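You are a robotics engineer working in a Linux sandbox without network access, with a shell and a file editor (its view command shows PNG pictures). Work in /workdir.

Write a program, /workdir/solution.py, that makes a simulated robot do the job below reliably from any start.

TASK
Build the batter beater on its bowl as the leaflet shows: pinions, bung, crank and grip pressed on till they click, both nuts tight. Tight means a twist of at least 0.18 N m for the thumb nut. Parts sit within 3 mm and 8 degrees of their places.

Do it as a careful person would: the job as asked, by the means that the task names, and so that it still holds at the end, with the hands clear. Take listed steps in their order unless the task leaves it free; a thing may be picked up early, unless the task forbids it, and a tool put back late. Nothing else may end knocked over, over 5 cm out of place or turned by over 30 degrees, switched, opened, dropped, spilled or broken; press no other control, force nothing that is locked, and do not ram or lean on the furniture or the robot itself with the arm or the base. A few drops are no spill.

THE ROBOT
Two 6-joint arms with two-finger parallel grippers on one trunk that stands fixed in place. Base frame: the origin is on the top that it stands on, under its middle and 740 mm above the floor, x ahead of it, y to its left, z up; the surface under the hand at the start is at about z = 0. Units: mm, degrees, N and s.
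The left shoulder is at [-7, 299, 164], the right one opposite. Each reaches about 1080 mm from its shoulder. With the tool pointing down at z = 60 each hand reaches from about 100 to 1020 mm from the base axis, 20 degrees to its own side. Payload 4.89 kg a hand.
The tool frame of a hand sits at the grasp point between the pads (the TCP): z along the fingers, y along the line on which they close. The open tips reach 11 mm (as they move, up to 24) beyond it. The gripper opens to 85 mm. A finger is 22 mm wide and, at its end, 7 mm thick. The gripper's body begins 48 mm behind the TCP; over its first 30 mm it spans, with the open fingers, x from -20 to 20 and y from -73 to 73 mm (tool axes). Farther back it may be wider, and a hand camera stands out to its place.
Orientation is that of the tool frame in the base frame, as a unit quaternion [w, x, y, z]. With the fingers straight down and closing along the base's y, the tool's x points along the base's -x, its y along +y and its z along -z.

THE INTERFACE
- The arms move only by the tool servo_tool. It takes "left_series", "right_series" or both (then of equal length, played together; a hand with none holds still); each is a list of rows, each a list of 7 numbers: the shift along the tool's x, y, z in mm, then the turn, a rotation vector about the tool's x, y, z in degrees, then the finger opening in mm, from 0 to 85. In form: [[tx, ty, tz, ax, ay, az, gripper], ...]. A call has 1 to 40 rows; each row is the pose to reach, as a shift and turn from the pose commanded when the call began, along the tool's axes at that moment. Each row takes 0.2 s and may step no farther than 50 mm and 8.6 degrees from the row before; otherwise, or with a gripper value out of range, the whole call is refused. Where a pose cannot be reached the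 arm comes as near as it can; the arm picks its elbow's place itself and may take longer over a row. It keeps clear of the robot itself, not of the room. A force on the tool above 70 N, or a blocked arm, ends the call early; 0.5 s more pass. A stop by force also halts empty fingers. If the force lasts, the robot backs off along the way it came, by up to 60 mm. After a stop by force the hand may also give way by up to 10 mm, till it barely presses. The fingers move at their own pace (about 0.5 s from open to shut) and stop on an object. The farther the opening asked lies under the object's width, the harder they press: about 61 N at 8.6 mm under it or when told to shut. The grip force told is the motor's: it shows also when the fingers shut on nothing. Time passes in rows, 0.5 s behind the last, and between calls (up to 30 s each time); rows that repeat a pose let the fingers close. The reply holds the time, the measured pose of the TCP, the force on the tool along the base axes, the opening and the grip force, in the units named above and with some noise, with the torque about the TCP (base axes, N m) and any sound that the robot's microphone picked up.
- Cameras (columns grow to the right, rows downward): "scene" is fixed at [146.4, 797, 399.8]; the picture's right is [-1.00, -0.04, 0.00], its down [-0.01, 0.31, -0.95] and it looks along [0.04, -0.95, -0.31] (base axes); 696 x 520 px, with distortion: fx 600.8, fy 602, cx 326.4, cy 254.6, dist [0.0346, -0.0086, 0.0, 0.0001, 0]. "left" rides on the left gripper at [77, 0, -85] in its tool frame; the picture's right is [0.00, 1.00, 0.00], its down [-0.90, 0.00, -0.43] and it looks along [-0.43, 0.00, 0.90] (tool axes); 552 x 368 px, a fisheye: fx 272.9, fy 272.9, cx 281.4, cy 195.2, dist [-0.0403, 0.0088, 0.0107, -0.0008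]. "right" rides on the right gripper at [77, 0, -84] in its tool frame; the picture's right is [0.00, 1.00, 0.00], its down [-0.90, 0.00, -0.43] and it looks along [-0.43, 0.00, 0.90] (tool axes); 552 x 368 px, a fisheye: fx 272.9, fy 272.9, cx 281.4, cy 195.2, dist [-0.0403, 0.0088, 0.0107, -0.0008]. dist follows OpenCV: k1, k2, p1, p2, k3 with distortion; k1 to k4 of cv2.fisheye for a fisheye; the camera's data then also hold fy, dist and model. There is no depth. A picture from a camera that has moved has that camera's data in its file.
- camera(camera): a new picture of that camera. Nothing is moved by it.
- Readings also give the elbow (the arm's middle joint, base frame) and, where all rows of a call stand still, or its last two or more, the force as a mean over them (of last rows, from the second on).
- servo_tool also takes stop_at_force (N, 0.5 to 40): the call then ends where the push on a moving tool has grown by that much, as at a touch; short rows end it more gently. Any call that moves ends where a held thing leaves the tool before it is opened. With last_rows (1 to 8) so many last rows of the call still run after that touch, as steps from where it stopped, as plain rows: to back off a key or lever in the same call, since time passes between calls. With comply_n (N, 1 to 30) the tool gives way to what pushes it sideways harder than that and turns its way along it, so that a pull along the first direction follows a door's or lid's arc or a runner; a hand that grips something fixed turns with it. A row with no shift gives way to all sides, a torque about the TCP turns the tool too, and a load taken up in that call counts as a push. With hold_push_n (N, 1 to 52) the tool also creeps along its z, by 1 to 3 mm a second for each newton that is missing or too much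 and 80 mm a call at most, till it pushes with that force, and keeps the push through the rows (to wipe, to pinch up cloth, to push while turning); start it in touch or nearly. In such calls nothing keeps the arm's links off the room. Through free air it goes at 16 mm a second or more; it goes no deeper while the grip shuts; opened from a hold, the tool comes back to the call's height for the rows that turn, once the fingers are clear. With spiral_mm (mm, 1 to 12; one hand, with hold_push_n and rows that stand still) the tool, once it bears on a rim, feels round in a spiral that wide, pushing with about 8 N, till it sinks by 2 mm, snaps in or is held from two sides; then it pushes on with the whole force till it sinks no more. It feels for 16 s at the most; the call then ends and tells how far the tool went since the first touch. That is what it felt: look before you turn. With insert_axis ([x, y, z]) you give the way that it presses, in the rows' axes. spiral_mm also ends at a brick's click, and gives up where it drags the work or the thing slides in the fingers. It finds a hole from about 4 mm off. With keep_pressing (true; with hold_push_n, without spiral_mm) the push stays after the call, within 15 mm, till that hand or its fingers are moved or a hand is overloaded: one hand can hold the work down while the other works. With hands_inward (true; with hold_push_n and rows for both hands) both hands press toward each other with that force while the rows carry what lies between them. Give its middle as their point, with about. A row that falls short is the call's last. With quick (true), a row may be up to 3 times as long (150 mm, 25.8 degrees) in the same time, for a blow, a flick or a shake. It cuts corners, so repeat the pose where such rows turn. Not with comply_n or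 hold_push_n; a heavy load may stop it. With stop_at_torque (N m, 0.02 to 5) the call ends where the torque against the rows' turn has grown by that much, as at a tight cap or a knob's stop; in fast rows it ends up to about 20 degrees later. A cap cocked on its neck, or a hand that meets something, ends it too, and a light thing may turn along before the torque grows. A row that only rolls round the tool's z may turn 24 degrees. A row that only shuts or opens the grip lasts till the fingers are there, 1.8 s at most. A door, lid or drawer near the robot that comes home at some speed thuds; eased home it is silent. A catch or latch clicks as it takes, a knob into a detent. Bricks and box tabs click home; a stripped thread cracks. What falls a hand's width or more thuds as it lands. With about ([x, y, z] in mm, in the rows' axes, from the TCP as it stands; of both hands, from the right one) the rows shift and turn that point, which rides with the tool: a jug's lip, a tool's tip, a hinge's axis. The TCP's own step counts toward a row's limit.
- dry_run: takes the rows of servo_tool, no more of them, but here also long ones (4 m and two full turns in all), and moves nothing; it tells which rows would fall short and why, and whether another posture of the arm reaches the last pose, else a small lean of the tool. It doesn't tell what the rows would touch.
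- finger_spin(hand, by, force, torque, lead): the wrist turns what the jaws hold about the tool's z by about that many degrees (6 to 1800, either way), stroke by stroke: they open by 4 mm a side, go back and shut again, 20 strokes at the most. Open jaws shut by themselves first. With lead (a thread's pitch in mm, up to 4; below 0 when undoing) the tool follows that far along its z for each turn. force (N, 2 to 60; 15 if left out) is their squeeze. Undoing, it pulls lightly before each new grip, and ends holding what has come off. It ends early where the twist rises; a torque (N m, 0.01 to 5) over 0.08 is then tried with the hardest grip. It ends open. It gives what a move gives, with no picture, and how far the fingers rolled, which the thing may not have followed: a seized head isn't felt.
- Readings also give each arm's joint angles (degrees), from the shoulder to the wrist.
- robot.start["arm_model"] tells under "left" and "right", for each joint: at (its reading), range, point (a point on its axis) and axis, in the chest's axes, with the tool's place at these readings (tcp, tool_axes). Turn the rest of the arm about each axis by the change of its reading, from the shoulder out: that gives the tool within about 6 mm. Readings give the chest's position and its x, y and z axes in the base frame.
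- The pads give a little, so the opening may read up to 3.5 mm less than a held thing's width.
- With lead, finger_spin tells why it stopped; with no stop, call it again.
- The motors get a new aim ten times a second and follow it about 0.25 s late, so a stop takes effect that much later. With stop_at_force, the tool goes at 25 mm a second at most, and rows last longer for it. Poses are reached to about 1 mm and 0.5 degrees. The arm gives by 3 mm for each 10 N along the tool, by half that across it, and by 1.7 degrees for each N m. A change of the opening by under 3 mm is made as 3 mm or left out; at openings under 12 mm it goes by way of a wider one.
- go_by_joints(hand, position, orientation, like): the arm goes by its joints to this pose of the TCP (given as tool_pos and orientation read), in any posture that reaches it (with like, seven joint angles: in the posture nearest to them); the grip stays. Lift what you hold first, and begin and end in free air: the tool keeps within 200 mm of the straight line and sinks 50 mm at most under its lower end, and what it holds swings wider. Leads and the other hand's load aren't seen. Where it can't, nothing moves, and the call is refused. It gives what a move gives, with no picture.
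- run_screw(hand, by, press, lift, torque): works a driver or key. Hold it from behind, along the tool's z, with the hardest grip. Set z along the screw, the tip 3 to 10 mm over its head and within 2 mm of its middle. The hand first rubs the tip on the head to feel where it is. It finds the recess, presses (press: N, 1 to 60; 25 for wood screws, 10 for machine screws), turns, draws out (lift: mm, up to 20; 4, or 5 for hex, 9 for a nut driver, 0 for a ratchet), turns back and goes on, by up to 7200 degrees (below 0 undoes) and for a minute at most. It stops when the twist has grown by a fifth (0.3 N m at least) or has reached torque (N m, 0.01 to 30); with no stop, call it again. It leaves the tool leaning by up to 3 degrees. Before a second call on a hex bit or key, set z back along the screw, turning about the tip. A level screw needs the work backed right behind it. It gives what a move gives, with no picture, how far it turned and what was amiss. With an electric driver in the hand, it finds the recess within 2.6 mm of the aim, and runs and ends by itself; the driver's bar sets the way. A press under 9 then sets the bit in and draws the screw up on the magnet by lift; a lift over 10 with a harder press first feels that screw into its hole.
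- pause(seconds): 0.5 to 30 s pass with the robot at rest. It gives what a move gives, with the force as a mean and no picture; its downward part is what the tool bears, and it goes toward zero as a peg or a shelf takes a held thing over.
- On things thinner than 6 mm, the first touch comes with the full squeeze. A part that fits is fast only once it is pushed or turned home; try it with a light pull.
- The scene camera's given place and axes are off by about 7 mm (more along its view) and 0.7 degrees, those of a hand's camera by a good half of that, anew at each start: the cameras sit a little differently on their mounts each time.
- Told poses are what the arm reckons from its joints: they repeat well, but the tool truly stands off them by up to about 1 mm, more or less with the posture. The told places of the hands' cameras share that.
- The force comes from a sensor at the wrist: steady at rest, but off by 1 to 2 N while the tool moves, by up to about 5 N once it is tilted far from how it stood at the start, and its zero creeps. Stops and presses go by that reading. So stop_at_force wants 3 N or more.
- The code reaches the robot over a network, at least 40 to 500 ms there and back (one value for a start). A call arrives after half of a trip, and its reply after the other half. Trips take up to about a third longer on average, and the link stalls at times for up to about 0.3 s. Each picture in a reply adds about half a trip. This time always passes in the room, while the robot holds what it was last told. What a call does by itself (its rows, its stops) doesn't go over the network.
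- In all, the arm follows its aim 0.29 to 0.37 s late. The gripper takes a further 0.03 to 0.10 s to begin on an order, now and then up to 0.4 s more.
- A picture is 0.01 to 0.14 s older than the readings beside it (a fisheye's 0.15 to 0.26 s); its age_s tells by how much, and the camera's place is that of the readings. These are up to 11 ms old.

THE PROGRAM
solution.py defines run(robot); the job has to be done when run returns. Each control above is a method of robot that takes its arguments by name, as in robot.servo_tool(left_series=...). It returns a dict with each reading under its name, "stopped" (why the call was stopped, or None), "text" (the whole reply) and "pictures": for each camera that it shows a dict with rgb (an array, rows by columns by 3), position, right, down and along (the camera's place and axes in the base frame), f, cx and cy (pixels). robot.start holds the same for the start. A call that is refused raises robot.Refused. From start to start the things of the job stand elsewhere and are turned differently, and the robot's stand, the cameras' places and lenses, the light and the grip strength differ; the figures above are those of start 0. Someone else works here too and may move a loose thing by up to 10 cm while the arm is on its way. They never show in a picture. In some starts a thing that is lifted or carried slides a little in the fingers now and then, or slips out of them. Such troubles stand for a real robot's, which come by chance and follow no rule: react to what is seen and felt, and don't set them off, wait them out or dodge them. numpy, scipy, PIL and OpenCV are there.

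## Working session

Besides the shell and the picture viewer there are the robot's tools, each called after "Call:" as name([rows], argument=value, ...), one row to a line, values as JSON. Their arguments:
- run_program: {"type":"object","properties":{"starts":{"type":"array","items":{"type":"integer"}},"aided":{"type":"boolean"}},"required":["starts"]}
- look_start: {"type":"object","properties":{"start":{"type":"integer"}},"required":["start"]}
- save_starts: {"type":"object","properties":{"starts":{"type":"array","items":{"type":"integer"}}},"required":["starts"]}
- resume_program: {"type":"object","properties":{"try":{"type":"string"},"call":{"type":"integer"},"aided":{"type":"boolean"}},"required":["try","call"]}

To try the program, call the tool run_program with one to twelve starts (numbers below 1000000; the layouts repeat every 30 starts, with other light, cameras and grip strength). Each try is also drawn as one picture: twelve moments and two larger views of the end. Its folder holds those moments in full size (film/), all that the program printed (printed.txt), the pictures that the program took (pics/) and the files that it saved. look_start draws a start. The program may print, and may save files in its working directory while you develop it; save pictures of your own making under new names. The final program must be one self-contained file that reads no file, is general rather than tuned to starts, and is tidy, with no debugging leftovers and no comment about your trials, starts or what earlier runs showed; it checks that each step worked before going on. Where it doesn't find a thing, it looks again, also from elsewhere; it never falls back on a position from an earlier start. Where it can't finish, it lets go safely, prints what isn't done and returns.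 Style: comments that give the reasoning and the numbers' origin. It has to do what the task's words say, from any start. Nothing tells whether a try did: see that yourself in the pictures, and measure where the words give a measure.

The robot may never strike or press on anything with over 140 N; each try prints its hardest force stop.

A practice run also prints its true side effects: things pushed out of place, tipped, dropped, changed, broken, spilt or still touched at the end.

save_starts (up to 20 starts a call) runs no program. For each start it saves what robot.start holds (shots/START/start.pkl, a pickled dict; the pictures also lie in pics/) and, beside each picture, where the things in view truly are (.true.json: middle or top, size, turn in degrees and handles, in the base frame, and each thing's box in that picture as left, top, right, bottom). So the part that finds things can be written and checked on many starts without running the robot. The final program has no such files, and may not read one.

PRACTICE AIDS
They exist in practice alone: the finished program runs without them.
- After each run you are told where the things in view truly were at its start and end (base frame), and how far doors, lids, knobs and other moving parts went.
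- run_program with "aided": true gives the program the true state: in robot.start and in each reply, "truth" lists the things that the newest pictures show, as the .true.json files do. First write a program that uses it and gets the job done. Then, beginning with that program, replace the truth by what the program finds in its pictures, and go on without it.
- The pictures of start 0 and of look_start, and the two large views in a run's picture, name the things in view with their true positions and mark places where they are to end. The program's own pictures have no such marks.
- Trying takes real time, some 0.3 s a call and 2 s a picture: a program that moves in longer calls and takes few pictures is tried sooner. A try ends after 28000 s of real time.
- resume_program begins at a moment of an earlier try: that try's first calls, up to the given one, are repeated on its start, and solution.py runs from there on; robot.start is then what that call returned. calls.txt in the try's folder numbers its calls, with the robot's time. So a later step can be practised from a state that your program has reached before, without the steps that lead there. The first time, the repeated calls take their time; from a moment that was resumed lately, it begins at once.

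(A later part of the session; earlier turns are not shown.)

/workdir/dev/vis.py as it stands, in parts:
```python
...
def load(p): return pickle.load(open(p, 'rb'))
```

Call:
run_program(starts=[11], aided=true)

```text
start 11: the program ran to its end; ended at 107 s after 105 calls; force stops 0; side effects: none; picture: runs/005_start11/film.png
truly, at the start (base frame, mm): whisking bowl middle [139.0, -16.0, 44.0], turned -92.0 degrees; wire whisk head middle [193.0, 244.0, 64.0], turned -91.0 degrees; wire whisk head middle [191.0, 154.0, 64.0], turned -91.0 degrees; gear deck middle [52.0, 201.0, 39.0], turned -91.0 degrees; beater bush middle [5.0, -164.0, 17.0], turned -90.0 degrees; bridge post middle [121.0, -164.0, 24.0], turned -90.0 degrees; beater bush middle [5.0, -230.0, 17.0], turned -90.0 degrees; bridge post middle [121.0, -230.0, 24.0], turned -90.0 degrees; gear washer middle [121.0, -296.0, 15.0], turned -90.0 degrees; drive gear middle [188.0, -168.0, 38.0], turned -90.0 degrees; gear bridge middle [262.0, 198.0, 15.0], turned -1.0 degrees; small pinion middle [63.0, -164.0, 15.0], turned -90.0 degrees; thumb nut middle [5.0, -296.0, 17.0], turned -90.0 degrees; small pinion middle [63.0, -230.0, 15.0], turned -90.0 degrees; thumb nut middle [63.0, -296.0, 17.0], turned -90.0 degrees; beater crank middle [258.0, -204.0, 22.0], turned -90.0 degrees
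truly, at the end (base frame, mm): whisking bowl middle [139.0, -16.0, 44.0], turned -92.0 degrees; wire whisk head middle [193.0, 244.0, 64.0], turned -91.0 degrees; wire whisk head middle [191.0, 154.0, 64.0], turned -91.0 degrees; gear deck middle [52.0, 201.0, 39.0], turned -91.0 degrees; beater bush middle [5.0, -164.0, 17.0], turned -90.0 degrees; bridge post middle [121.0, -164.0, 24.0], turned -90.0 degrees; beater bush middle [5.0, -230.0, 17.0], turned -90.0 degrees; bridge post middle [121.0, -230.0, 24.0], turned -90.0 degrees; gear washer middle [121.0, -296.0, 15.0], turned -90.0 degrees; drive gear middle [188.0, -168.0, 38.0], turned -90.0 degrees; gear bridge middle [262.0, 198.0, 15.0], turned -1.0 degrees; small pinion middle [63.0, -164.0, 15.0], turned -90.0 degrees; thumb nut middle [5.0, -296.0, 17.0], turned -90.0 degrees; small pinion middle [63.0, -230.0, 15.0], turned -90.0 degrees; thumb nut middle [63.0, -296.0, 17.0], turned -90.0 degrees; beater crank middle [258.0, -204.0, 22.0], turned -90.0 degrees
 angles': [64.1, 17.4, 0.0, 100.4, 118.0, 90.3, -25.9], 'head pan, tilt': [1.2, 69.7], 'hardest press of base, trunk or arm so far': '70 N', 'stops so far': 2}
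go right [262 260 145]
    {'time_s': 88.5, 'tool_pos': [262.4, 260.5, 143.6], 'orientation': [0.004, 0.707, -0.707, 0.001], 'force': [0.1, -0.5, 0.3], 'moment': [0.06, 0.0, -0.01], 'finger_gap': 85.1, 'gripper_force': 0.1, 'joint angles': [62.5, 32.9, 0.0, 77.1, 109.6, 90.0, -27.5], 'head pan, tilt': [1.2, 69.7], 'hardest press of base, trunk or arm so far': '70 N', 'stops so far': 2}
go right [270 200 145]
    {'time_s': 93.1, 'tool_pos': [269.9, 200.2, 144.9], 'orientation': [-0.001, 1.0, 0.002, -0.001], 'force': [-0.1, -0.4, 0.5], 'moment': [0.04, -0.02, 0.0], 'finger_gap': 85.1, 'gripper_force': 0.0, 'joint angles': [59.4, 25.5, 0.0, 88.6, 114.2, 89.9, -120.7], 'head pan, tilt': [1.2, 69.7], 'hardest press of base, trunk or arm so far': '70 N', 'stops so far': 2}
go right [275 200 130]
    {'time_s': 96.3, 'tool_pos': [274.7, 199.3, 130.6], 'orientation': [0.0, 0.941, -0.001, -0.34], 'force': [0.6, -0.8, 0.2], 'moment': [0.05, 0.04, -0.09], 'finger_gap': 85.1, 'gripper_force': 0.1, 'joint angles': [48.5, 36.8, 0.0, 74.0, 82.0, 61.5, -138.9], 'head pan, tilt': [1.2, 69.7], 'hardest press of base, trunk or arm so far': '70 N', 'stops so far': 2}
go right [275 155 100]
    {'time_s': 98.9, 'tool_pos': [275.3, 155.2, 99.3], 'orientation': [0.0, 0.94, -0.001, -0.342], 'force': [-0.1, -0.4, -0.6], 'moment': [0.02, 0.05, -0.05], 'finger_gap': 85.1, 'gripper_force': 0.1, 'joint angles': [45.9, 33.9, 0.0, 83.7, 87.4, 62.5, -141.5], 'head pan, tilt': [1.2, 69.7], 'hardest press of base, trunk or arm so far': '70 N', 'stops so far': 2}
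go right [275 200 160]
    {'time_s': 102.0, 'tool_pos': [274.8, 199.9, 160.8], 'orientation': [-0.002, 1.0, -0.001, 0.001], 'force': [-0.1, 0.0, 0.7], 'moment': [-0.02, -0.01, 0.0], 'finger_gap': 85.1, 'gripper_force': 0.0, 'joint angles': [59.1, 24.8, 0.0, 87.2, 112.2, 90.0, -120.8], 'head pan, tilt': [1.2, 69.7], 'hardest press of base, trunk or arm so far': '70 N', 'stops so far': 2}
go right [130 200 160]
    {'time_s': 105.0, 'tool_pos': [129.6, 199.7, 160.4], 'orientation': [0.003, 1.0, -0.001, -0.001], 'force': [-0.2, -0.5, 0.4], 'moment': [0.08, -0.03, -0.01], 'finger_gap': 85.1, 'gripper_force': 0.0, 'joint angles': [71.2, 20.9, 0.0, 92.8, 113.4, 90.0, -108.8], 'head pan, tilt': [1.2, 69.7], 'hardest press of base, trunk or arm so far': '70 N', 'stops so far': 2}
```

```bash
cd /workdir; cut -c1-520 runs/005_start11/printed.txt | sed "s/'finger_gap.*'joint/'joint/" | head -64
```

```text
go left [466.5 -90.  430. ]
    {'time_s': 1.3, 'tool_pos': [466.2, -90.2, 430.0], 'orientation': [0.0, 0.0, 1.0, 0.0], 'force': [-0.8, -0.8, -1.1], 'moment': [0.13, -0.09, -0.01], 'joint angles': [39.6, 22.7, 0.0, 50.2, 72.9, 90.0, 39.7], 'head pan, tilt': [1.2, 69.7]}
go right [ 429.2 -564.7  430. ]
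    {'time_s': 2.7, 'tool_pos': [429.3, -564.6, 429.9], 'orientation': [0.002, 0.0, 1.0, -0.001], 'force': [-0.1, 0.3, 0.4], 'moment': [-0.04, -0.01, -0.01], 'joint angles': [-41.2, -14.7, 0.0, 90.4, 75.9, 89.9, -41.2], 'head pan, tilt': [1.2, 69.7]}
go right [   0 -200  680]
    {'stopped': 'stopped in row 6 (right hand): the arm was blocked (hand on something outside); the commanded pose is now the measured one', 'time_s': 4.6, 'tool_pos': [385.6, -423.0, 503.2], 'orientation': [-0.006, 0.001, 1.0, 0.003], 'force': [0.1, -0.5, 1.0], 'moment': [0.07, 0.01, 0.0], 'joint angles': [-24.8, -20.1, 0.0, 82.2, 61.4, 90.0, -24.7], 'the right wrist leant on something, up to 69 N': '', 'head pan, tilt': [1.2, 69.7], 'hardest press of base, trunk or arm s
go left [ 150 -150  260]
    {'time_s': 8.0, 'tool_pos': [150.4, -150.0, 259.3], 'orientation': [-0.001, 0.708, 0.706, 0.003], 'force': [-1.6, 0.0, 0.0], 'moment': [0.02, -0.19, 0.0], 'joint angles': [67.7, 10.6, 0.0, 91.1, 101.6, 90.3, -22.5], 'the right wrist leant on something, up to 20 N': '', 'head pan, tilt': [1.2, 69.7], 'hardest press of base, trunk or arm so far': '41 N', 'stops so far': 1}
go left [ 150 -200  220]
    {'time_s': 9.2, 'tool_pos': [149.8, -188.5, 229.8], 'orientation': [0.001, 0.708, 0.706, 0.0], 'force': [-0.4, 0.3, -0.3], 'moment': [-0.03, -0.01, 0.01], 'joint angles': [69.1, 16.5, 0.0, 88.2, 104.8, 90.1, -21.1], 'left hand out of reach, approached as far as the arm can': 'row 2 (row 2: the arm would meet the other arm; short by 15.0 mm and 0.0 degrees)', 'the right wrist leant on something, up to 15 N': '', 'head pan, tilt': [1.2, 69.7], 'hardest press of base, trun
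go left [ 130 -260  120]
    {'time_s': 11.6, 'tool_pos': [149.9, -188.3, 230.0], 'orientation': [0.001, 0.708, 0.706, 0.0], 'force': [-0.8, 0.6, -0.2], 'moment': [-0.07, -0.06, 0.0], 'joint angles': [69.0, 16.5, 0.0, 88.3, 104.9, 90.0, -21.1], 'left hand out of reach, approached as far as the arm can': 'row 1 (row 1: the arm would meet the other arm; short by 33.0 mm and 0.0 degrees)', 'the right wrist leant on something, up to 14 N': '', 'head pan, tilt': [1.2, 69.7], 'hardest press of base, trun
go left [  30 -250   50]
    {'time_s': 14.0, 'tool_pos': [149.9, -188.3, 230.0], 'orientation': [0.001, 0.708, 0.706, 0.0], 'force': [-0.7, 0.5, -0.6], 'moment': [-0.05, -0.06, 0.0], 'joint angles': [69.0, 16.5, 0.0, 88.3, 104.9, 90.0, -21.1], 'left hand out of reach, approached as far as the arm can': 'row 1 (row 1: the arm would meet the other arm; short by 37.0 mm and 0.0 degrees)', 'the right wrist leant on something, up to 14 N': '', 'head pan, tilt': [1.2, 69.7], 'hardest press of base, trun
go left [  30 -300   50]
    {'time_s': 16.4, 'tool_pos': [149.9, -188.3, 230.0], 'orientation': [0.001, 0.708, 0.706, 0.0], 'force': [-0.9, 0.5, -0.3], 'moment': [-0.06, -0.08, 0.0], 'joint angles': [69.0, 16.5, 0.0, 88.3, 104.9, 90.0, -21.1], 'left hand out of reach, approached as far as the arm can': 'row 1 (row 1: the arm would meet the other arm; short by 35.0 mm and 0.0 degrees)', 'the right wrist leant on something, up to 14 N': '', 'head pan, tilt': [1.2, 69.7], 'hardest press of base, trun
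go left [  90 -300   60]
    {'time_s': 18.8, 'tool_pos': [149.9, -188.4, 230.0], 'orientation': [0.001, 0.708, 0.706, 0.0], 'force': [-0.8, 0.2, -0.3], 'moment': [-0.01, -0.07, 0.01], 'joint angles': [69.0, 16.5, 0.0, 88.3, 104.9, 90.0, -21.1], 'left hand out of reach, approached as far as the arm can': 'row 1 (row 1: the arm would meet the other arm; short by 35.0 mm and 0.0 degrees)', 'the right wrist leant on something, up to 14 N': '', 'head pan, tilt': [1.2, 69.7], 'hardest press of base, tru
go left [  90 -250   60]
    {'time_s': 21.1, 'tool_pos': [149.9, -188.3, 230.0], 'orientation': [0.001, 0.708, 0.706, 0.0], 'force': [-0.9, 0.3, 0.0], 'moment': [-0.03, -0.09, 0.01], 'joint angles': [69.0, 16.5, 0.0, 88.3, 104.9, 90.0, -21.1], 'left hand out of reach, approached as far as the arm can': 'row 1 (row 1: the arm would meet the other arm; short by 38.0 mm and 0.0 degrees)', 'the right wrist leant on something, up to 14 N': '', 'head pan, tilt': [1.2, 69.7], 'hardest press of base, trun
go left [ 150 -250   85]
    {'time_s': 23.5, 'tool_pos': [149.9, -188.4, 230.0], 'orientation': [0.001, 0.708, 0.706, 0.0], 'force': [-0.7, 0.7, -0.6], 'moment': [-0.08, -0.06, 0.0], 'joint angles': [69.0, 16.5, 0.0, 88.3, 104.9, 90.0, -21.1], 'left hand out of reach, approached as far as the arm can': 'row 1 (row 1: the arm would meet the other arm; short by 39.0 mm and 0.0 degrees)', 'the right wrist leant on something, up to 14 N': '', 'head pan, tilt': [1.2, 69.7], 'hardest press of base, trun
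go left [ 185 -300   70]
    {'time_s': 25.9, 'tool_pos': [149.9, -188.3, 230.0], 'orientation': [0.001, 0.708, 0.706, 0.0], 'force': [-0.6, 0.5, -0.3], 'moment': [-0.05, -0.04, 0.01], 'joint angles': [69.0, 16.5, 0.0, 88.3, 104.9, 90.0, -21.1], 'left hand out of reach, approached as far as the arm can': 'row 1 (row 1: the arm would meet the other arm; short by 40.0 mm and 0.0 degrees)', 'the right wrist leant on something, up to 14 N': '', 'head pan, tilt': [1.2, 69.7], 'hardest press of base, tru
go left [ 258 -270   60]
    {'time_s': 28.3, 'tool_pos': [149.9, -188.3, 230.0], 'orientation': [0.001, 0.708, 0.706, 0.0], 'force': [-0.6, 0.5, -0.4], 'moment': [-0.05, -0.03, 0.01], 'joint angles': [69.0, 16.5, 0.0, 88.3, 104.9, 90.0, -21.1], 'left hand out of reach, approached as far as the arm can': 'row 1 (row 1: the arm would meet the other arm; short by 36.0 mm and 0.0 degrees)', 'the right wrist leant on something, up to 14 N': '', 'head pan, tilt': [1.2, 69.7], 'hardest press of base, tru
go left [ 258 -230   60]
    {'time_s': 30.7, 'tool_pos': [149.9, -188.3, 230.0], 'orientation': [0.001, 0.708, 0.706, 0.0], 'force': [-0.6, 0.4, -0.6], 'moment': [-0.04, -0.04, 0.01], 'joint angles': [69.0, 16.5, 0.0, 88.3, 104.9, 90.0, -21.1], 'left hand out of reach, approached as far as the arm can': 'row 1 (row 1: the arm would meet the other arm; short by 34.0 mm and 0.0 degrees)', 'the right wrist leant on something, up to 14 N': '', 'head pan, tilt': [1.2, 69.7], 'hardest press of base, tru
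go left [ 188 -235   85]
    {'time_s': 33.1, 'tool_pos': [149.9, -188.4, 230.0], 'orientation': [0.001, 0.708, 0.706, 0.0], 'force': [-0.6, 0.5, 0.1], 'moment': [-0.05, -0.04, 0.0], 'joint angles': [69.0, 16.5, 0.0, 88.3, 104.9, 90.0, -21.1], 'left hand out of reach, approached as far as the arm can': 'row 1 (row 1: the arm would meet the other arm; short by 39.0 mm and 0.0 degrees)', 'the right wrist leant on something, up to 14 N': '', 'head pan, tilt': [1.2, 69.7], 'hardest press of base, trunk
go left [ 188 -200  120]
    {'time_s': 35.5, 'tool_pos': [149.9, -188.3, 230.0], 'orientation': [0.001, 0.708, 0.706, 0.0], 'force': [-0.6, 0.3, -0.6], 'moment': [-0.01, -0.06, 0.01], 'joint angles': [69.0, 16.5, 0.0, 88.3, 104.9, 90.0, -21.1], 'left hand out of reach, approached as far as the arm can': 'row 1 (row 1: the arm would meet the other arm; short by 39.0 mm and 0.0 degrees)', 'the right wrist leant on something, up to 14 N': '', 'head pan, tilt': [1.2, 69.7], 'hardest press of base, tru
go left [ 200 -200   90]
    {'time_s': 38.5, 'tool_pos': [164.7, -192.1, 187.5], 'orientation': [-0.001, 0.852, 0.523, 0.0], 'force': [-1.4, -0.6, 0.1], 'moment': [0.08, -0.17, 0.01], 'joint angles': [67.8, 19.0, 0.0, 91.3, 110.3, 89.9, -49.1], 'left hand out of reach, approached as far as the arm can': 'row 4 (row 4: the arm would meet the other arm; short by 5.0 mm and 3.0 degrees)', 'the right wrist leant on something, up to 14 N': '', 'head pan, tilt': [1.2, 69.7], 'hardest press of base, trun
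go left [ 130 -170   90]
    {'time_s': 40.9, 'tool_pos': [164.6, -192.1, 187.7], 'orientation': [-0.001, 0.852, 0.524, 0.0], 'force': [-1.3, -0.4, -0.3], 'moment': [0.05, -0.14, 0.01], 'joint angles': [67.8, 19.0, 0.0, 91.3, 110.3, 89.9, -49.0], 'left hand out of reach, approached as far as the arm can': 'row 1 (row 1: the arm would meet the other arm; short by 13.0 mm and 8.0 degrees)', 'the right wrist leant on something, up to 13 N': '', 'head pan, tilt': [1.2, 69.7], 'hardest press of base, tr
go left [ 130 -280   90]
    {'time_s': 43.2, 'tool_pos': [164.6, -192.1, 187.7], 'orientation': [-0.001, 0.852, 0.524, 0.0], 'force': [-1.5, -0.5, -0.1], 'moment': [0.07, -0.19, 0.02], 'joint angles': [67.8, 19.0, 0.0, 91.3, 110.3, 89.9, -49.0], 'left hand out of reach, approached as far as the arm can': 'row 1 (row 1: the arm would meet the other arm; short by 17.0 mm and 8.0 degrees)', 'the right wrist leant on something, up to 13 N': '', 'head pan, tilt': [1.2, 69.7], 'hardest press of base, tr
go left [ 130 -200  160]
    {'time_s': 45.6, 'tool_pos': [164.6, -192.1, 187.6], 'orientation': [-0.001, 0.856, 0.517, -0.001], 'force': [-1.2, -0.5, 0.0], 'moment': [0.07, -0.16, 0.0], 'joint angles': [67.8, 19.0, 0.0, 91.3, 110.3, 89.9, -50.0], 'left hand out of reach, approached as far as the arm can': 'row 1 (row 1: the arm would meet the other arm; short by 5.0 mm and 7.0 degrees)', 'the right wrist leant on something, up to 13 N': '', 'head pan, tilt': [1.2, 69.7], 'hardest press of base, tr
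go left [150 -15 160]
    {'time_s': 49.4, 'tool_pos': [150.3, -15.1, 159.3], 'orientation': [0.002, 1.0, -0.002, -0.002], 'force': [-1.1, -0.5, 0.7], 'moment': [0.08, -0.16, -0.01], 'joint angles': [60.6, -2.9, 0.0, 121.4, 118.6, 89.7, -119.8], 'the right wrist leant on something, up to 14 N': '', 'head pan, tilt': [1.2, 69.7], 'hardest press of base, trunk or arm so far': '41 N', 'stops so far': 1}
go left [150 -15 120]
    {'time_s': 52.8, 'tool_pos': [150.6, -14.7, 119.6], 'orientation': [-0.001, 0.924, 0.383, 0.001], 'force': [-1.3, 0.3, -0.2], 'moment': [-0.05, -0.16, 0.0], 'joint angles': [60.7, 0.6, 0.0, 124.8, 125.4, 90.1, -74.2], 'the right wrist leant on something, up to 13 N': '', 'head pan, tilt': [1.2, 69.7], 'hardest press of base, trunk or arm so far': '41 N', 'stops so far': 1}
go left [150 -60 120]
    {'time_s': 56.2, 'tool_pos': [149.8, -60.3, 120.0], 'orientation': [0.001, 0.707, 0.707, 0.002], 'force': [-0.7, 0.5, -0.7], 'moment': [-0.06, -0.07, -0.02], 'joint angles': [63.6, 6.6, 0.0, 118.3, 124.9, 90.2, -26.4], 'the right wrist leant on something, up to 13 N': '', 'head pan, tilt': [1.2, 69.7], 'hardest press of base, trunk or arm so far': '41 N', 'stops so far': 1}
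go left [  0 200 680]
    {'time_s': 62.7, 'tool_pos': [1.5, 203.7, 679.0], 'orientation': [0.002, 0.708, 0.706, -0.001], 'force': [-0.7, -0.5, 0.1], 'moment': [0.09, -0.07, 0.0], 'joint angles': [68.5, -14.5, 0.0, 42.7, 28.4, 90.0, -21.7], 'the right wrist leant on something, up to 15 N': '', 'head pan, tilt': [1.2, 69.7], 'hardest press of base, trunk or arm so far': '41 N', 'stops so far': 1}
go right [160 150 260]
    {'stopped': 'stopped in row 3 (right hand): the arm was blocked (hand on something outside); the commanded pose is now the measured one', 'time_s': 64.6, 'tool_pos': [370.8, -410.9, 491.3], 'orientation': [-0.012, -0.043, 0.999, 0.006], 'force': [0.1, -0.2, 0.5], 'moment': [0.02, 0.02, 0.01], 'joint angles': [-23.8, -22.4, 0.0, 85.2, 61.3, 90.0, -28.8], 'the right wrist leant on something, up to 72 N': '', 'head pan, tilt': [1.2, 69.7], 'hardest press of base, trunk or 
go right [160 220 260]
    {'time_s': 69.1, 'tool_pos': [159.3, 220.3, 259.8], 'orientation': [0.001, 0.707, -0.707, 0.002], 'force': [0.0, -0.3, 0.4], 'moment': [0.04, -0.01, 0.0], 'joint angles': [69.3, 20.3, 0.0, 78.6, 98.7, 90.2, -20.7], 'head pan, tilt': [1.2, 69.7], 'hardest press of base, trunk or arm so far': '70 N', 'stops so far': 2}
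go right [ 60 260 150]
    {'time_s': 72.2, 'tool_pos': [60.0, 260.6, 150.2], 'orientation': [0.002, -0.707, 0.707, 0.0], 'force': [0.8, -0.1, 0.6], 'moment': [0.01, 0.12, -0.01], 'joint angles': [78.7, 28.5, 0.0, 83.2, 111.9, 90.2, -11.3], 'head pan, tilt': [1.2, 69.7], 'hardest press of base, trunk or arm so far': '70 N', 'stops so far': 2}
go right [ 60 260  90]
    {'time_s': 74.8, 'tool_pos': [60.6, 260.1, 90.0], 'orientation': [-0.002, -0.707, 0.707, 0.002], 'force': [0.0, -0.7, 0.4], 'moment': [0.1, -0.01, 0.0], 'joint angles': [78.4, 32.0, 0.0, 87.4, 119.3, 89.6, -11.5], 'head pan, tilt': [1.2, 69.7], 'hardest press of base, trunk or arm so far': '70 N', 'stops so far': 2}
go right [ 60 200  90]
    {'time_s': 77.3, 'tool_pos': [59.2, 199.1, 90.2], 'orientation': [-0.002, 0.707, -0.707, -0.001], 'force': [-0.2, 0.0, 0.3], 'moment': [-0.02, -0.02, -0.02], 'joint angles': [77.6, 24.8, 0.0, 99.1, 124.0, 90.0, -12.4], 'head pan, tilt': [1.2, 69.7], 'hardest press of base, trunk or arm so far': '70 N', 'stops so far': 2}
go right [ 60 200 150]
    {'time_s': 79.9, 'tool_pos': [60.3, 200.7, 150.1], 'orientation': [0.001, -0.707, 0.707, 0.0], 'force': [-0.4, -0.3, -0.3], 'moment': [0.02, -0.06, -0.01], 'joint angles': [77.5, 20.9, 0.0, 94.6, 115.6, 90.1, -12.4], 'head pan, tilt': [1.2, 69.7], 'hardest press of base, trunk or arm so far': '70 N', 'stops so far': 2}
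go right [192 230 150]
    {'time_s': 82.9, 'tool_pos': [192.1, 229.7, 149.4], 'orientation': [-0.002, -0.707, 0.707, 0.001], 'force': [-0.6, -0.2, 0.4], 'moment': [0.01, -0.1, -0.01], 'joint angles': [66.8, 26.4, 0.0, 86.5, 112.7, 89.8, -23.2], 'head pan, tilt': [1.2, 69.7], 'hardest press of base, trunk or arm so far': '70 N', 'stops so far': 2}
go right [192 155 145]
    {'time_s': 85.5, 'tool_pos': [191.7, 154.9, 145.6], 'orientation': [0.003, -0.707, 0.707, -0.001], 'force': [-0.3, 0.0, 1.0], 'moment': [-0.02, -0.04, -0.02], 'joint angles': [64.1, 17.4, 0.0, 100.4, 118.0, 90.3, -25.9], 'head pan, tilt': [1.2, 69.7], 'hardest press of base, trunk or arm so far': '70 N', 'stops so far': 2}
```

View /workdir/runs/005_start11/film.png

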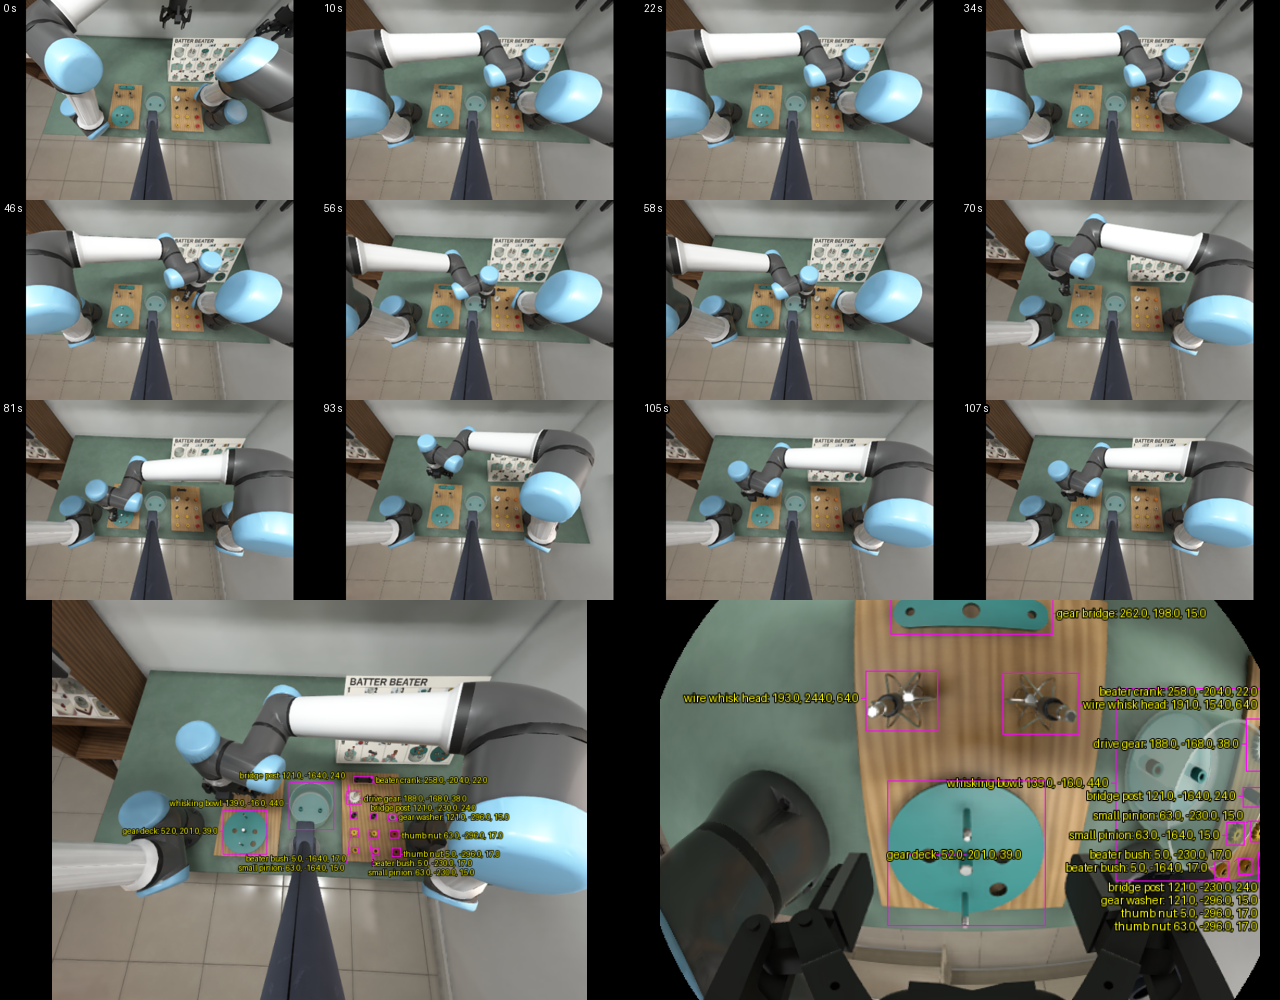

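```bash
cd /workdir; python3 -c "
import cv2,numpy as np
ims=[cv2.resize(cv2.imread(f'shots/{s}/pics/000_scene.png'),(400,299)) for s in range(12,30)]
ims+= [cv2.resize(cv2.imread(f'runs/005_start11/pics/'+n),(400,299)) for n in sorted(__import__('os').listdir('runs/005_start11/pics')) if n.endswith('scene.png')][1:3]
cv2.imwrite('m.png',np.vstack([np.hstack(ims[i*5:i*5+5]) for i in range(4)]))
ims=[cv2.resize(cv2.imread(f'shots/{s}/pics/000_right.png'),(330,220)) for s in range(30)]
cv2.imwrite('m2.png',np.vstack([np.hstack(ims[i*6:i*6+6]) for i in range(5)]))
"
```

```text
(no output)
```

View /workdir/m.png

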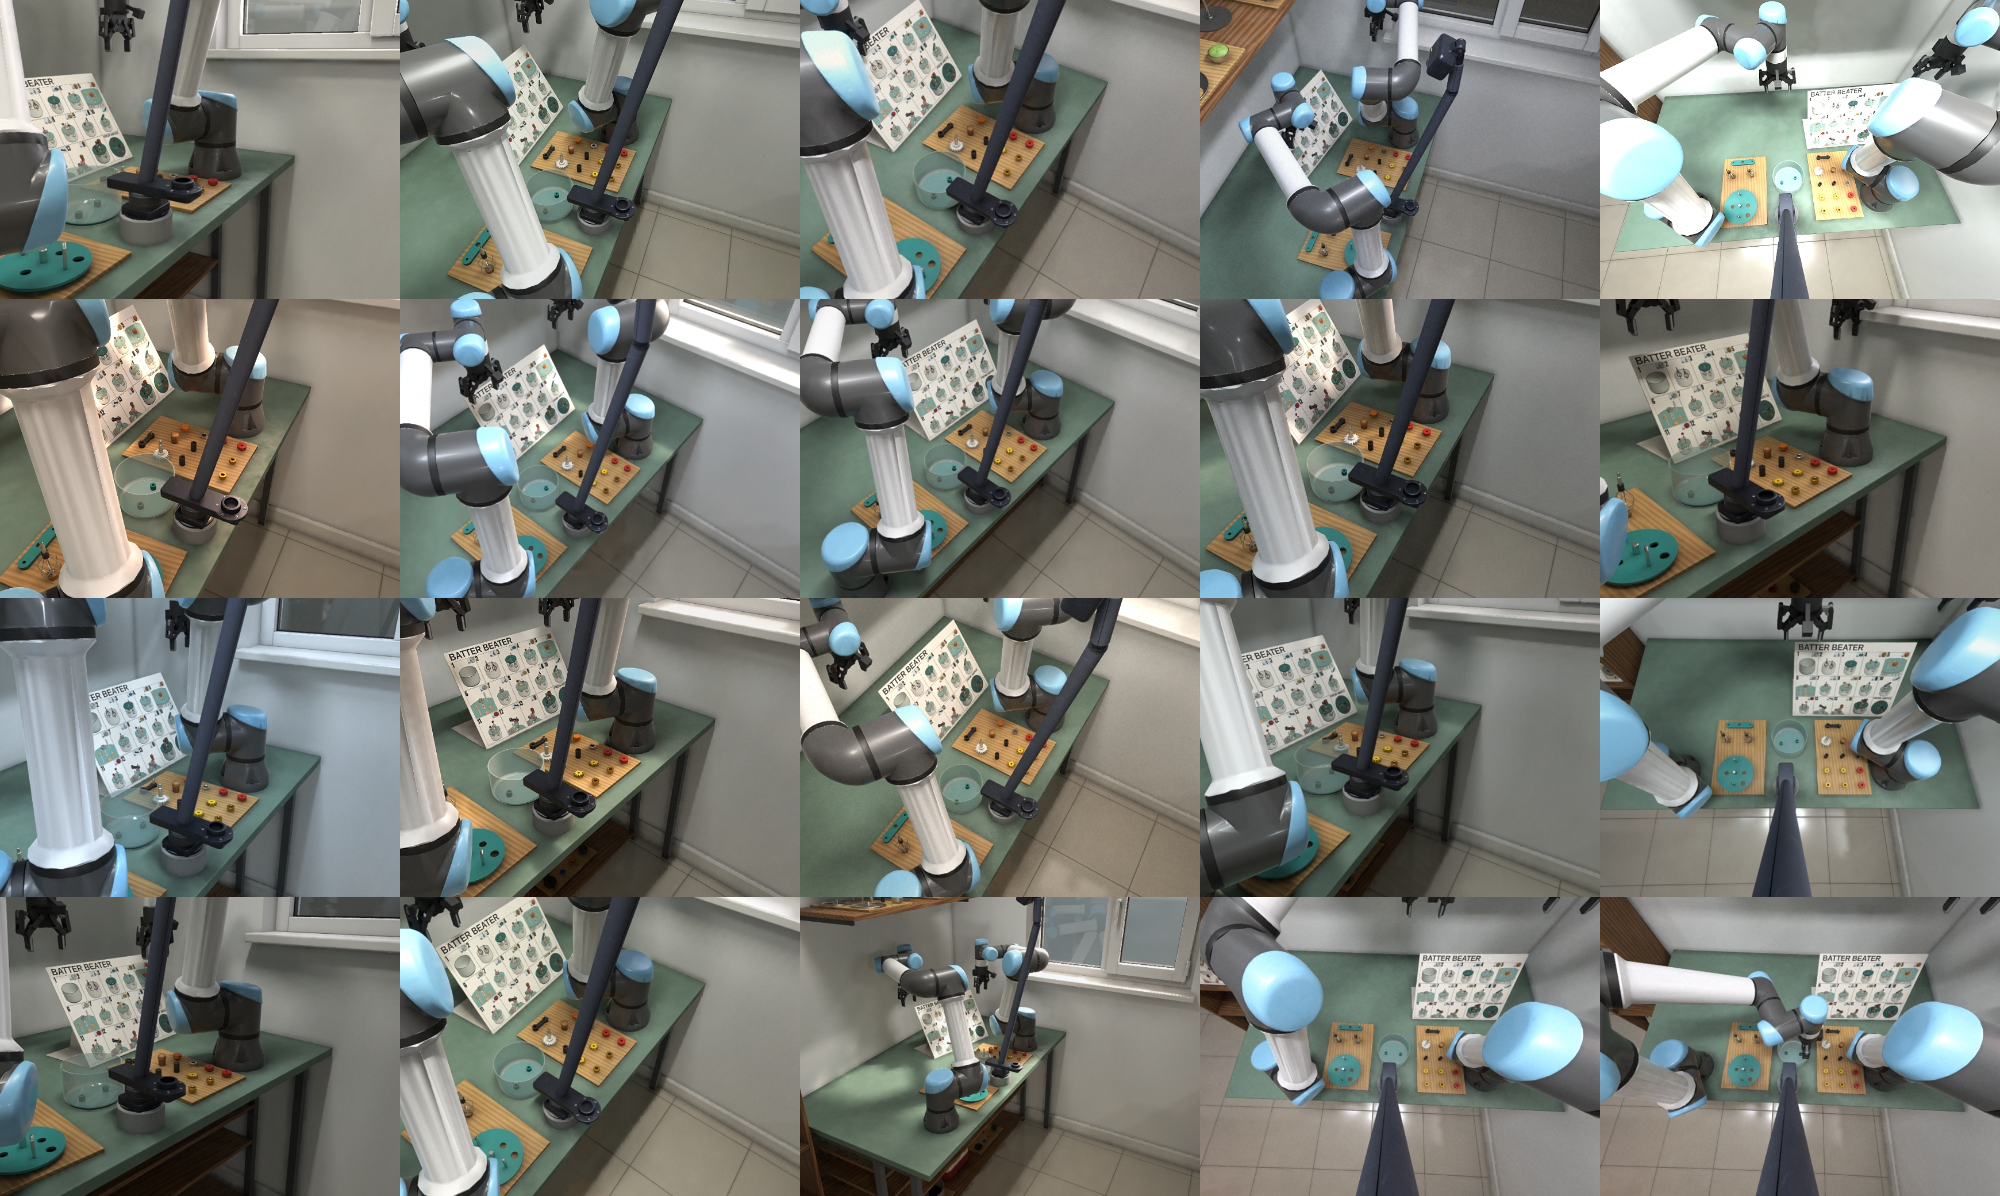

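View /workdir/m2.png

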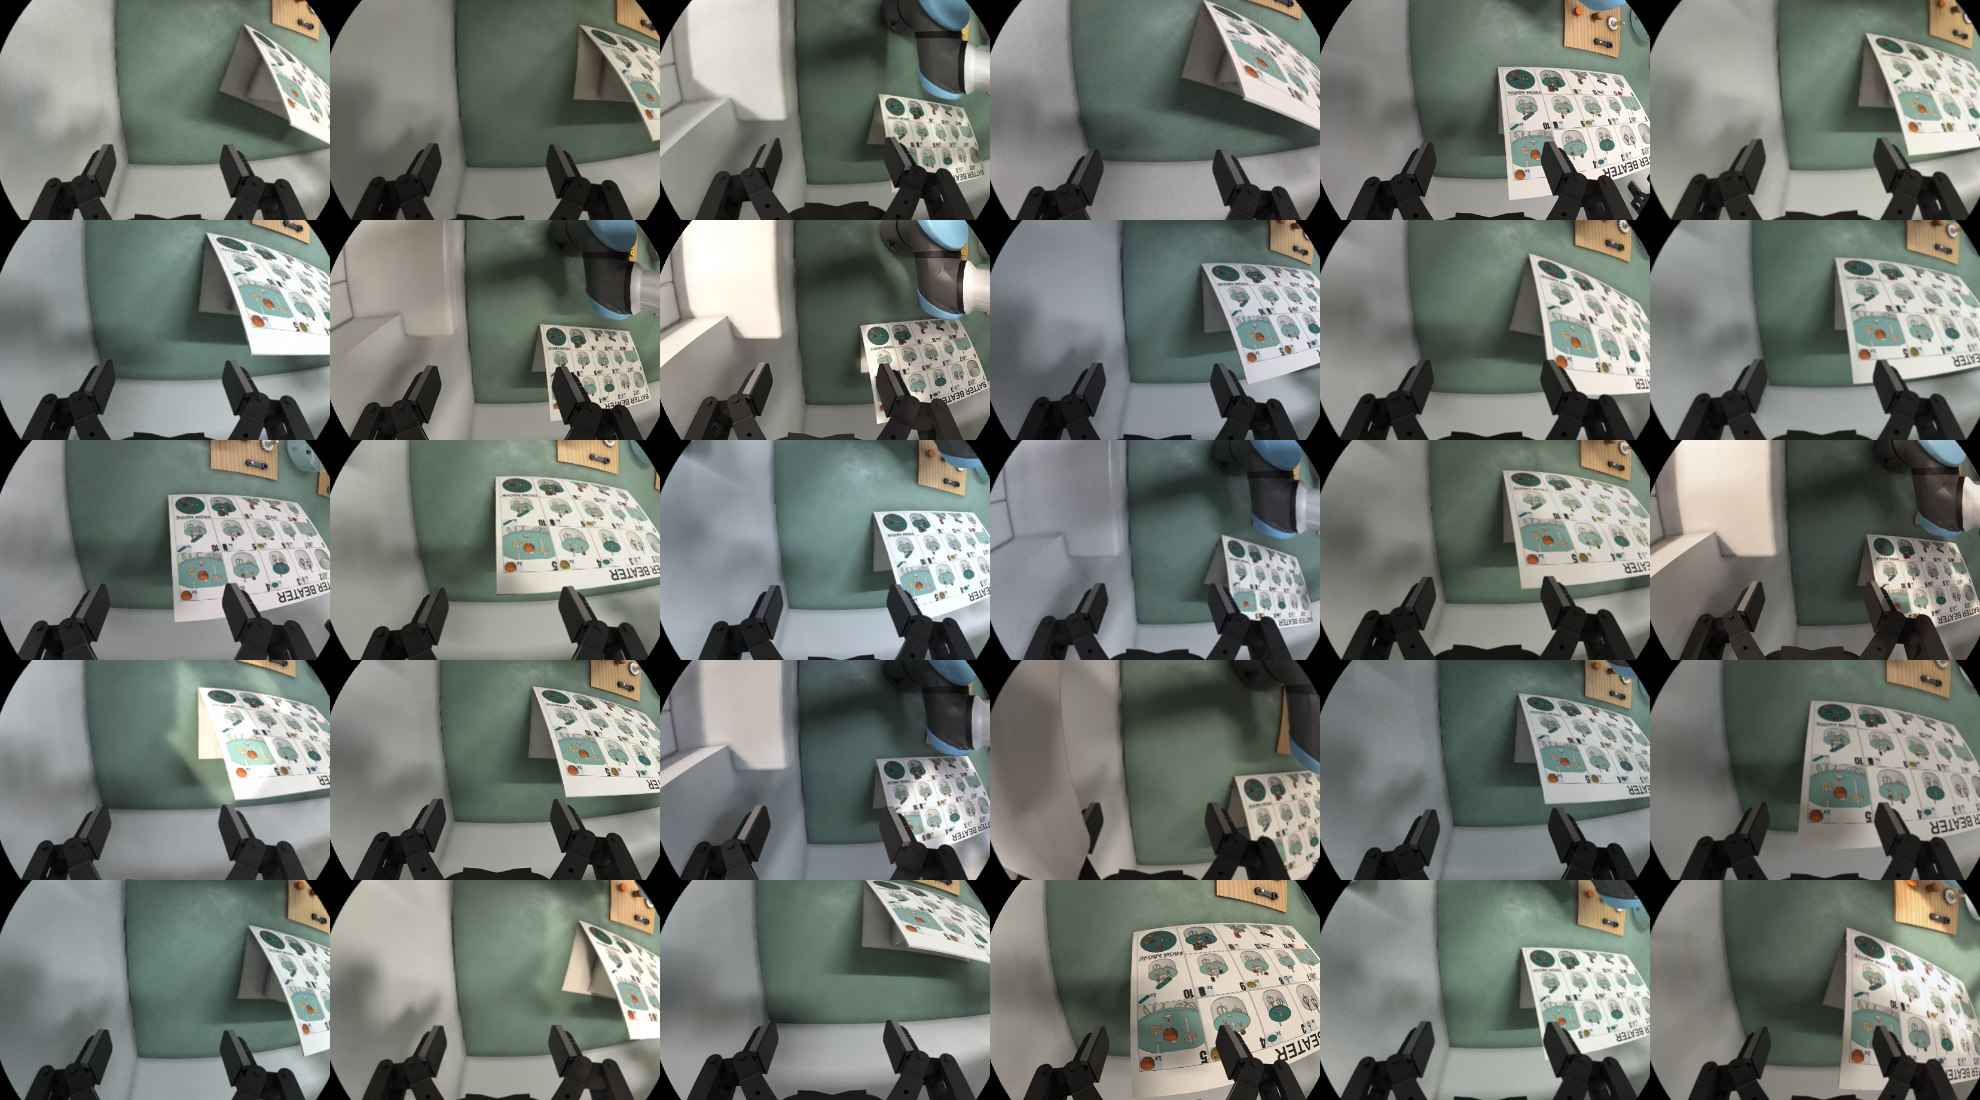

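```bash
cd /workdir; python3 -c "
import cv2,numpy as np
ims=[cv2.resize(cv2.imread(f'shots/{s}/pics/000_scene.png'),None,fx=1.4,fy=1.4,interpolation=cv2.INTER_CUBIC) for s in (29,15,1,21)]
cv2.imwrite('m.png',np.vstack([np.hstack(ims[i*2:i*2+2]) for i in range(2)]))
"; for s in 29 15 1 21; do cat shots/$s/pics/000_scene.json; echo; done
```

```text
{"position": [-818.7, 1584.9, 1041.5], "right": [-0.8722, -0.4891, 0.0], "down": [-0.2071, 0.3693, -0.9059], "along": [0.4431, -0.7902, -0.4234], "f": 726.3, "cx": 326.4, "cy": 254.6, "fy": 727.8, "dist": [0.0346, -0.0086, 0.0, 0.0001, 0], "model": "radial", "age_s": 0.113}
{"position": [-223.3, 823.4, 1563.3], "right": [-0.9538, -0.3003, 0.0], "down": [-0.2356, 0.7482, -0.6202], "along": [0.1862, -0.5916, -0.7844], "f": 726.3, "cx": 326.4, "cy": 254.6, "fy": 727.8, "dist": [0.0346, -0.0086, 0.0, 0.0001, 0], "model": "radial", "age_s": 0.088}
{"position": [-510.0, 872.5, 1504.5], "right": [-0.8657, -0.5006, 0.0], "down": [-0.3817, 0.6602, -0.6469], "along": [0.3238, -0.56, -0.7626], "f": 726.3, "cx": 326.4, "cy": 254.6, "fy": 727.8, "dist": [0.0346, -0.0086, 0.0, 0.0001, 0], "model": "radial", "age_s": 0.059}
{"position": [-574.0, 435.3, 534.9], "right": [-0.6985, -0.7156, 0.0], "down": [-0.3128, 0.3054, -0.8994], "along": [0.6436, -0.6283, -0.4372], "f": 726.3, "cx": 326.4, "cy": 254.6, "fy": 727.8, "dist": [0.0346, -0.0086, 0.0, 0.0001, 0], "model": "radial", "age_s": 0.046}
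```

View /workdir/m.png

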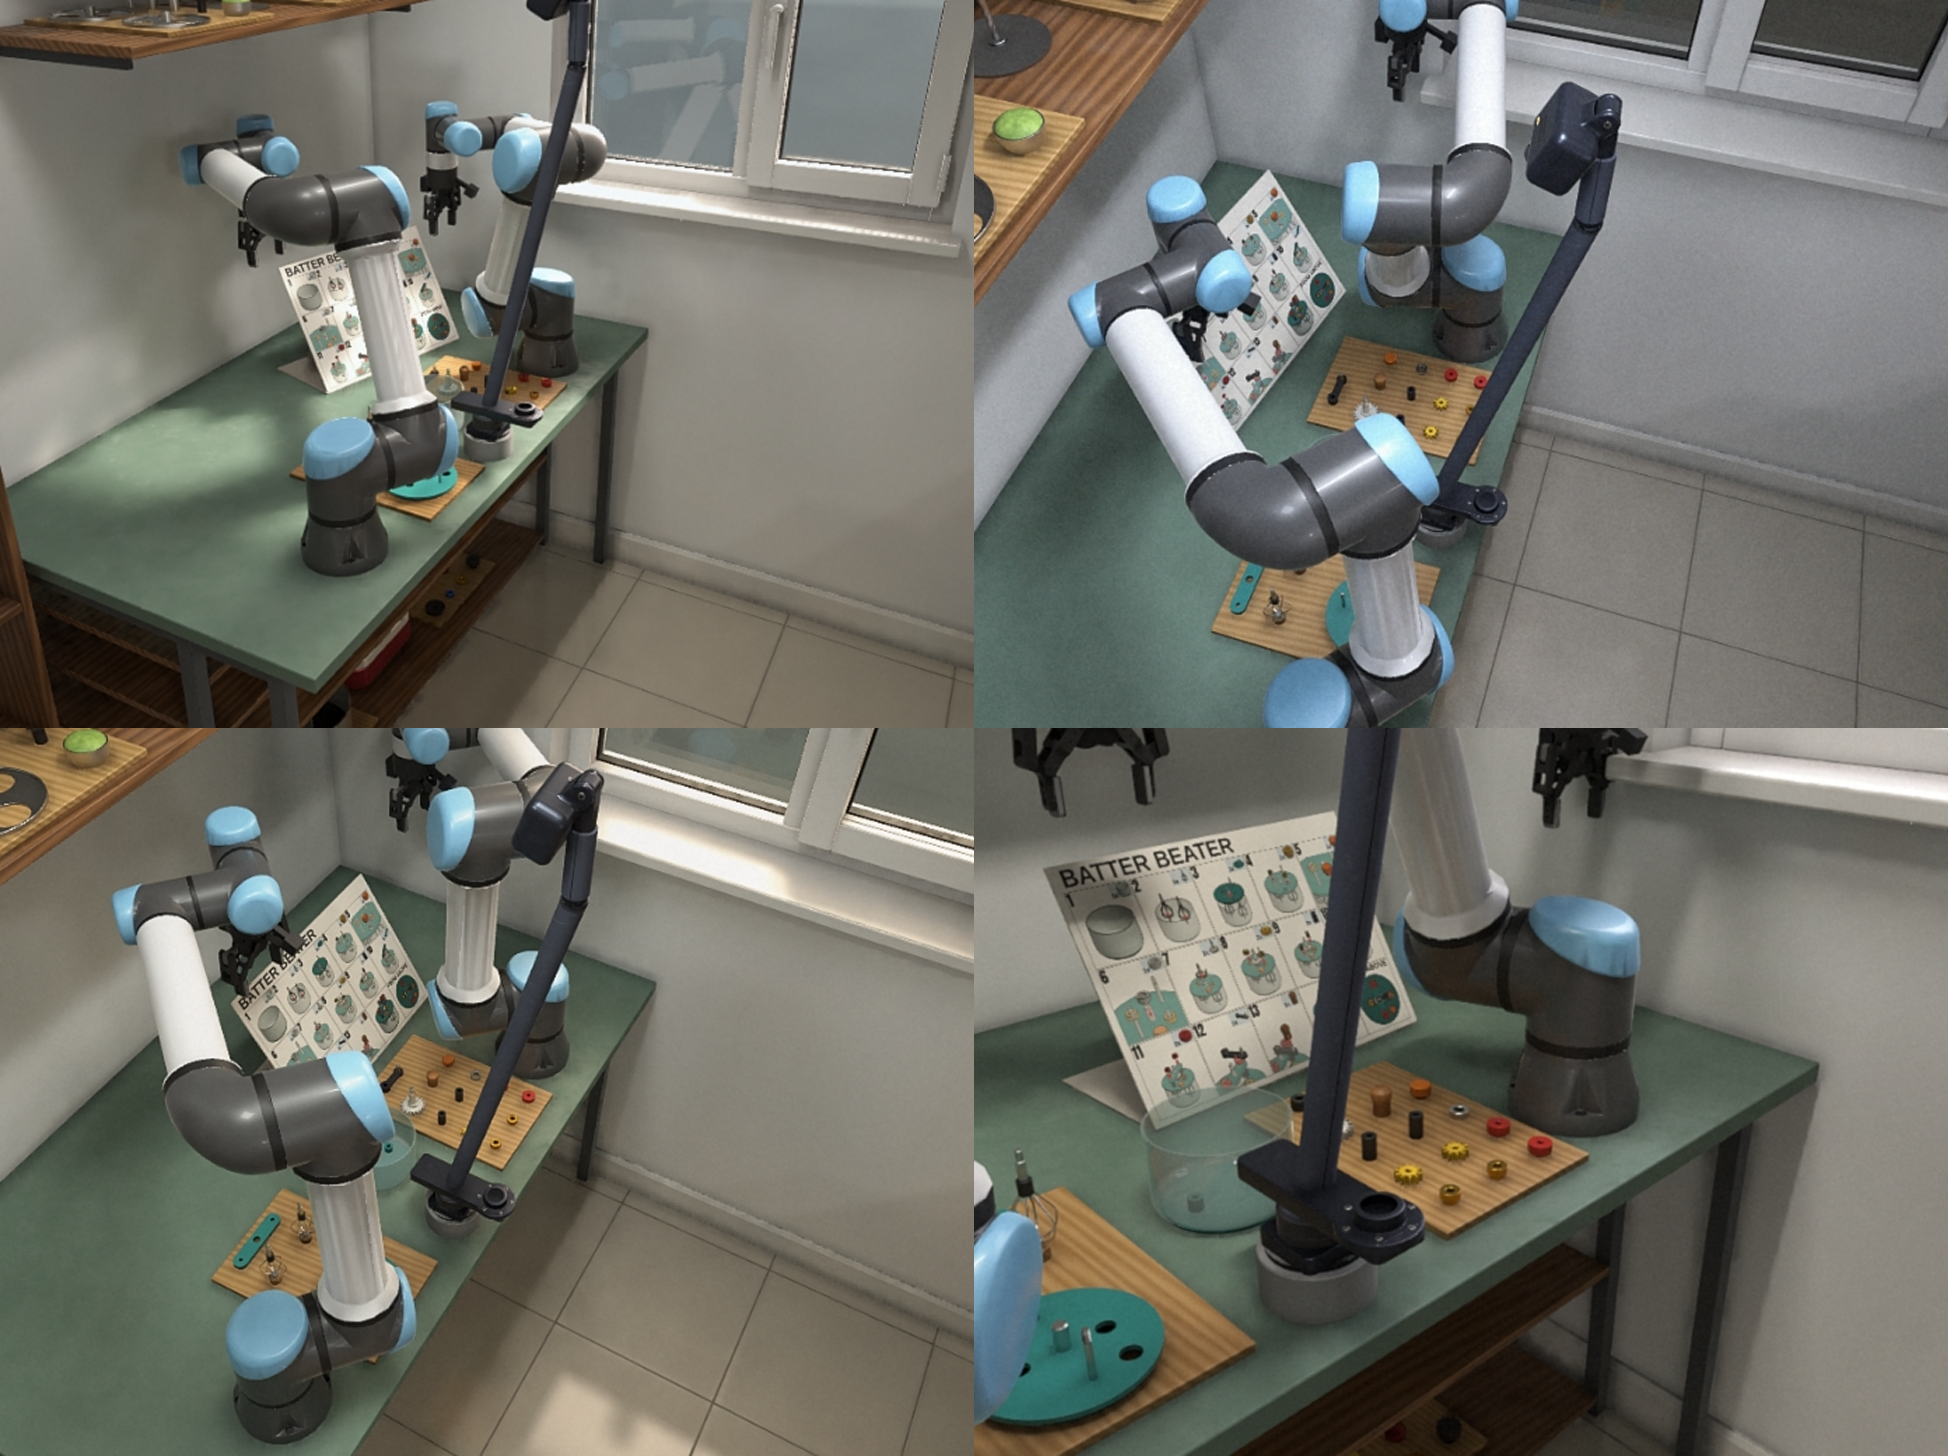

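```bash
cd /workdir; python3 -c "
import json,numpy as np,cv2
def ray(s,u,v):
    d=json.load(open(f'shots/{s}/pics/000_scene.json'))
    K=np.array([[d['f'],0,d['cx']],[0,d['fy'],d['cy']],[0,0,1]])
    x,y=cv2.undistortPoints(np.array([[[u/1.4,v/1.4]]],float),K,np.array(d['dist'],float))[0,0]
    return np.array(d['position']),x*np.array(d['right'])+y*np.array(d['down'])+np.array(d['along'])
def atz(s,u,v,z):
    o,r=ray(s,u,v); return (o+r*(z-o[2])/r[2]).round()
def aty(s,u,v,y):
    o,r=ray(s,u,v); return (o+r*(y-o[1])/r[1]).round()
def atx(s,u,v,x):
    o,r=ray(s,u,v); return (o+r*(x-o[0])/r[0]).round()
print('table',atz(29,648,328,0),atz(29,316,680,0),atz(15,1217-974,162,0),atz(1,655,983-728,0),atz(1,341,866-728,0),atz(21,1818-974,1063-728,0))
for z in (780,800,820,850): print(z,atz(29,136,55,z),atz(29,410,9,z),atz(29,131,66,z),atz(15,0,300,z),atz(15,230,0,z),atz(1,0,884-728,z),atz(1,236,0,z))
print('sill',aty(15,1420-974,95,-700),aty(29,960,245,-700),aty(21,1620-974,775-728,-700))
print('bracket',aty(21,1238-974,1155-728,20),aty(21,1290-974,1140-728,-20),aty(21,1322-974,1185-728,0),aty(21,1380-974,0,0),aty(29,575,65,0))
"
```

```text
table [ -73. -749.    0.] [-88. 696.   0.] [ 788. -751.    0.] [ -93. -685.    0.] [ 705. -680.    0.] [ -81. -723.    0.]
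780 [477. 344. 780.] [ 432. -434.  780.] [404. 426. 780.] [429. 303. 780.] [ 438. -258.  780.] [383. 342. 780.] [358. -46. 780.]
800 [377. 438. 800.] [ 337. -279.  800.] [311. 514. 800.] [413. 316. 800.] [ 421. -231.  800.] [359. 357. 800.] [334. -21. 800.]
820 [278. 533. 820.] [ 241. -125.  820.] [217. 603. 820.] [396. 329. 820.] [ 404. -203.  820.] [334. 372. 820.] [310.   5. 820.]
850 [130. 676. 850.] [ 97. 107. 850.] [ 77. 736. 850.] [371. 349. 850.] [ 379. -162.  850.] [297. 394. 850.] [274.  43. 850.]
sill [ 278. -700.  341.] [-738. -700.  347.] [ 236. -700.  315.]
bracket [90. 20. 95.] [ 69. -20. 103.] [-0.  0. 96.] [-84.   0. 458.] [-151.    0.  767.]
```

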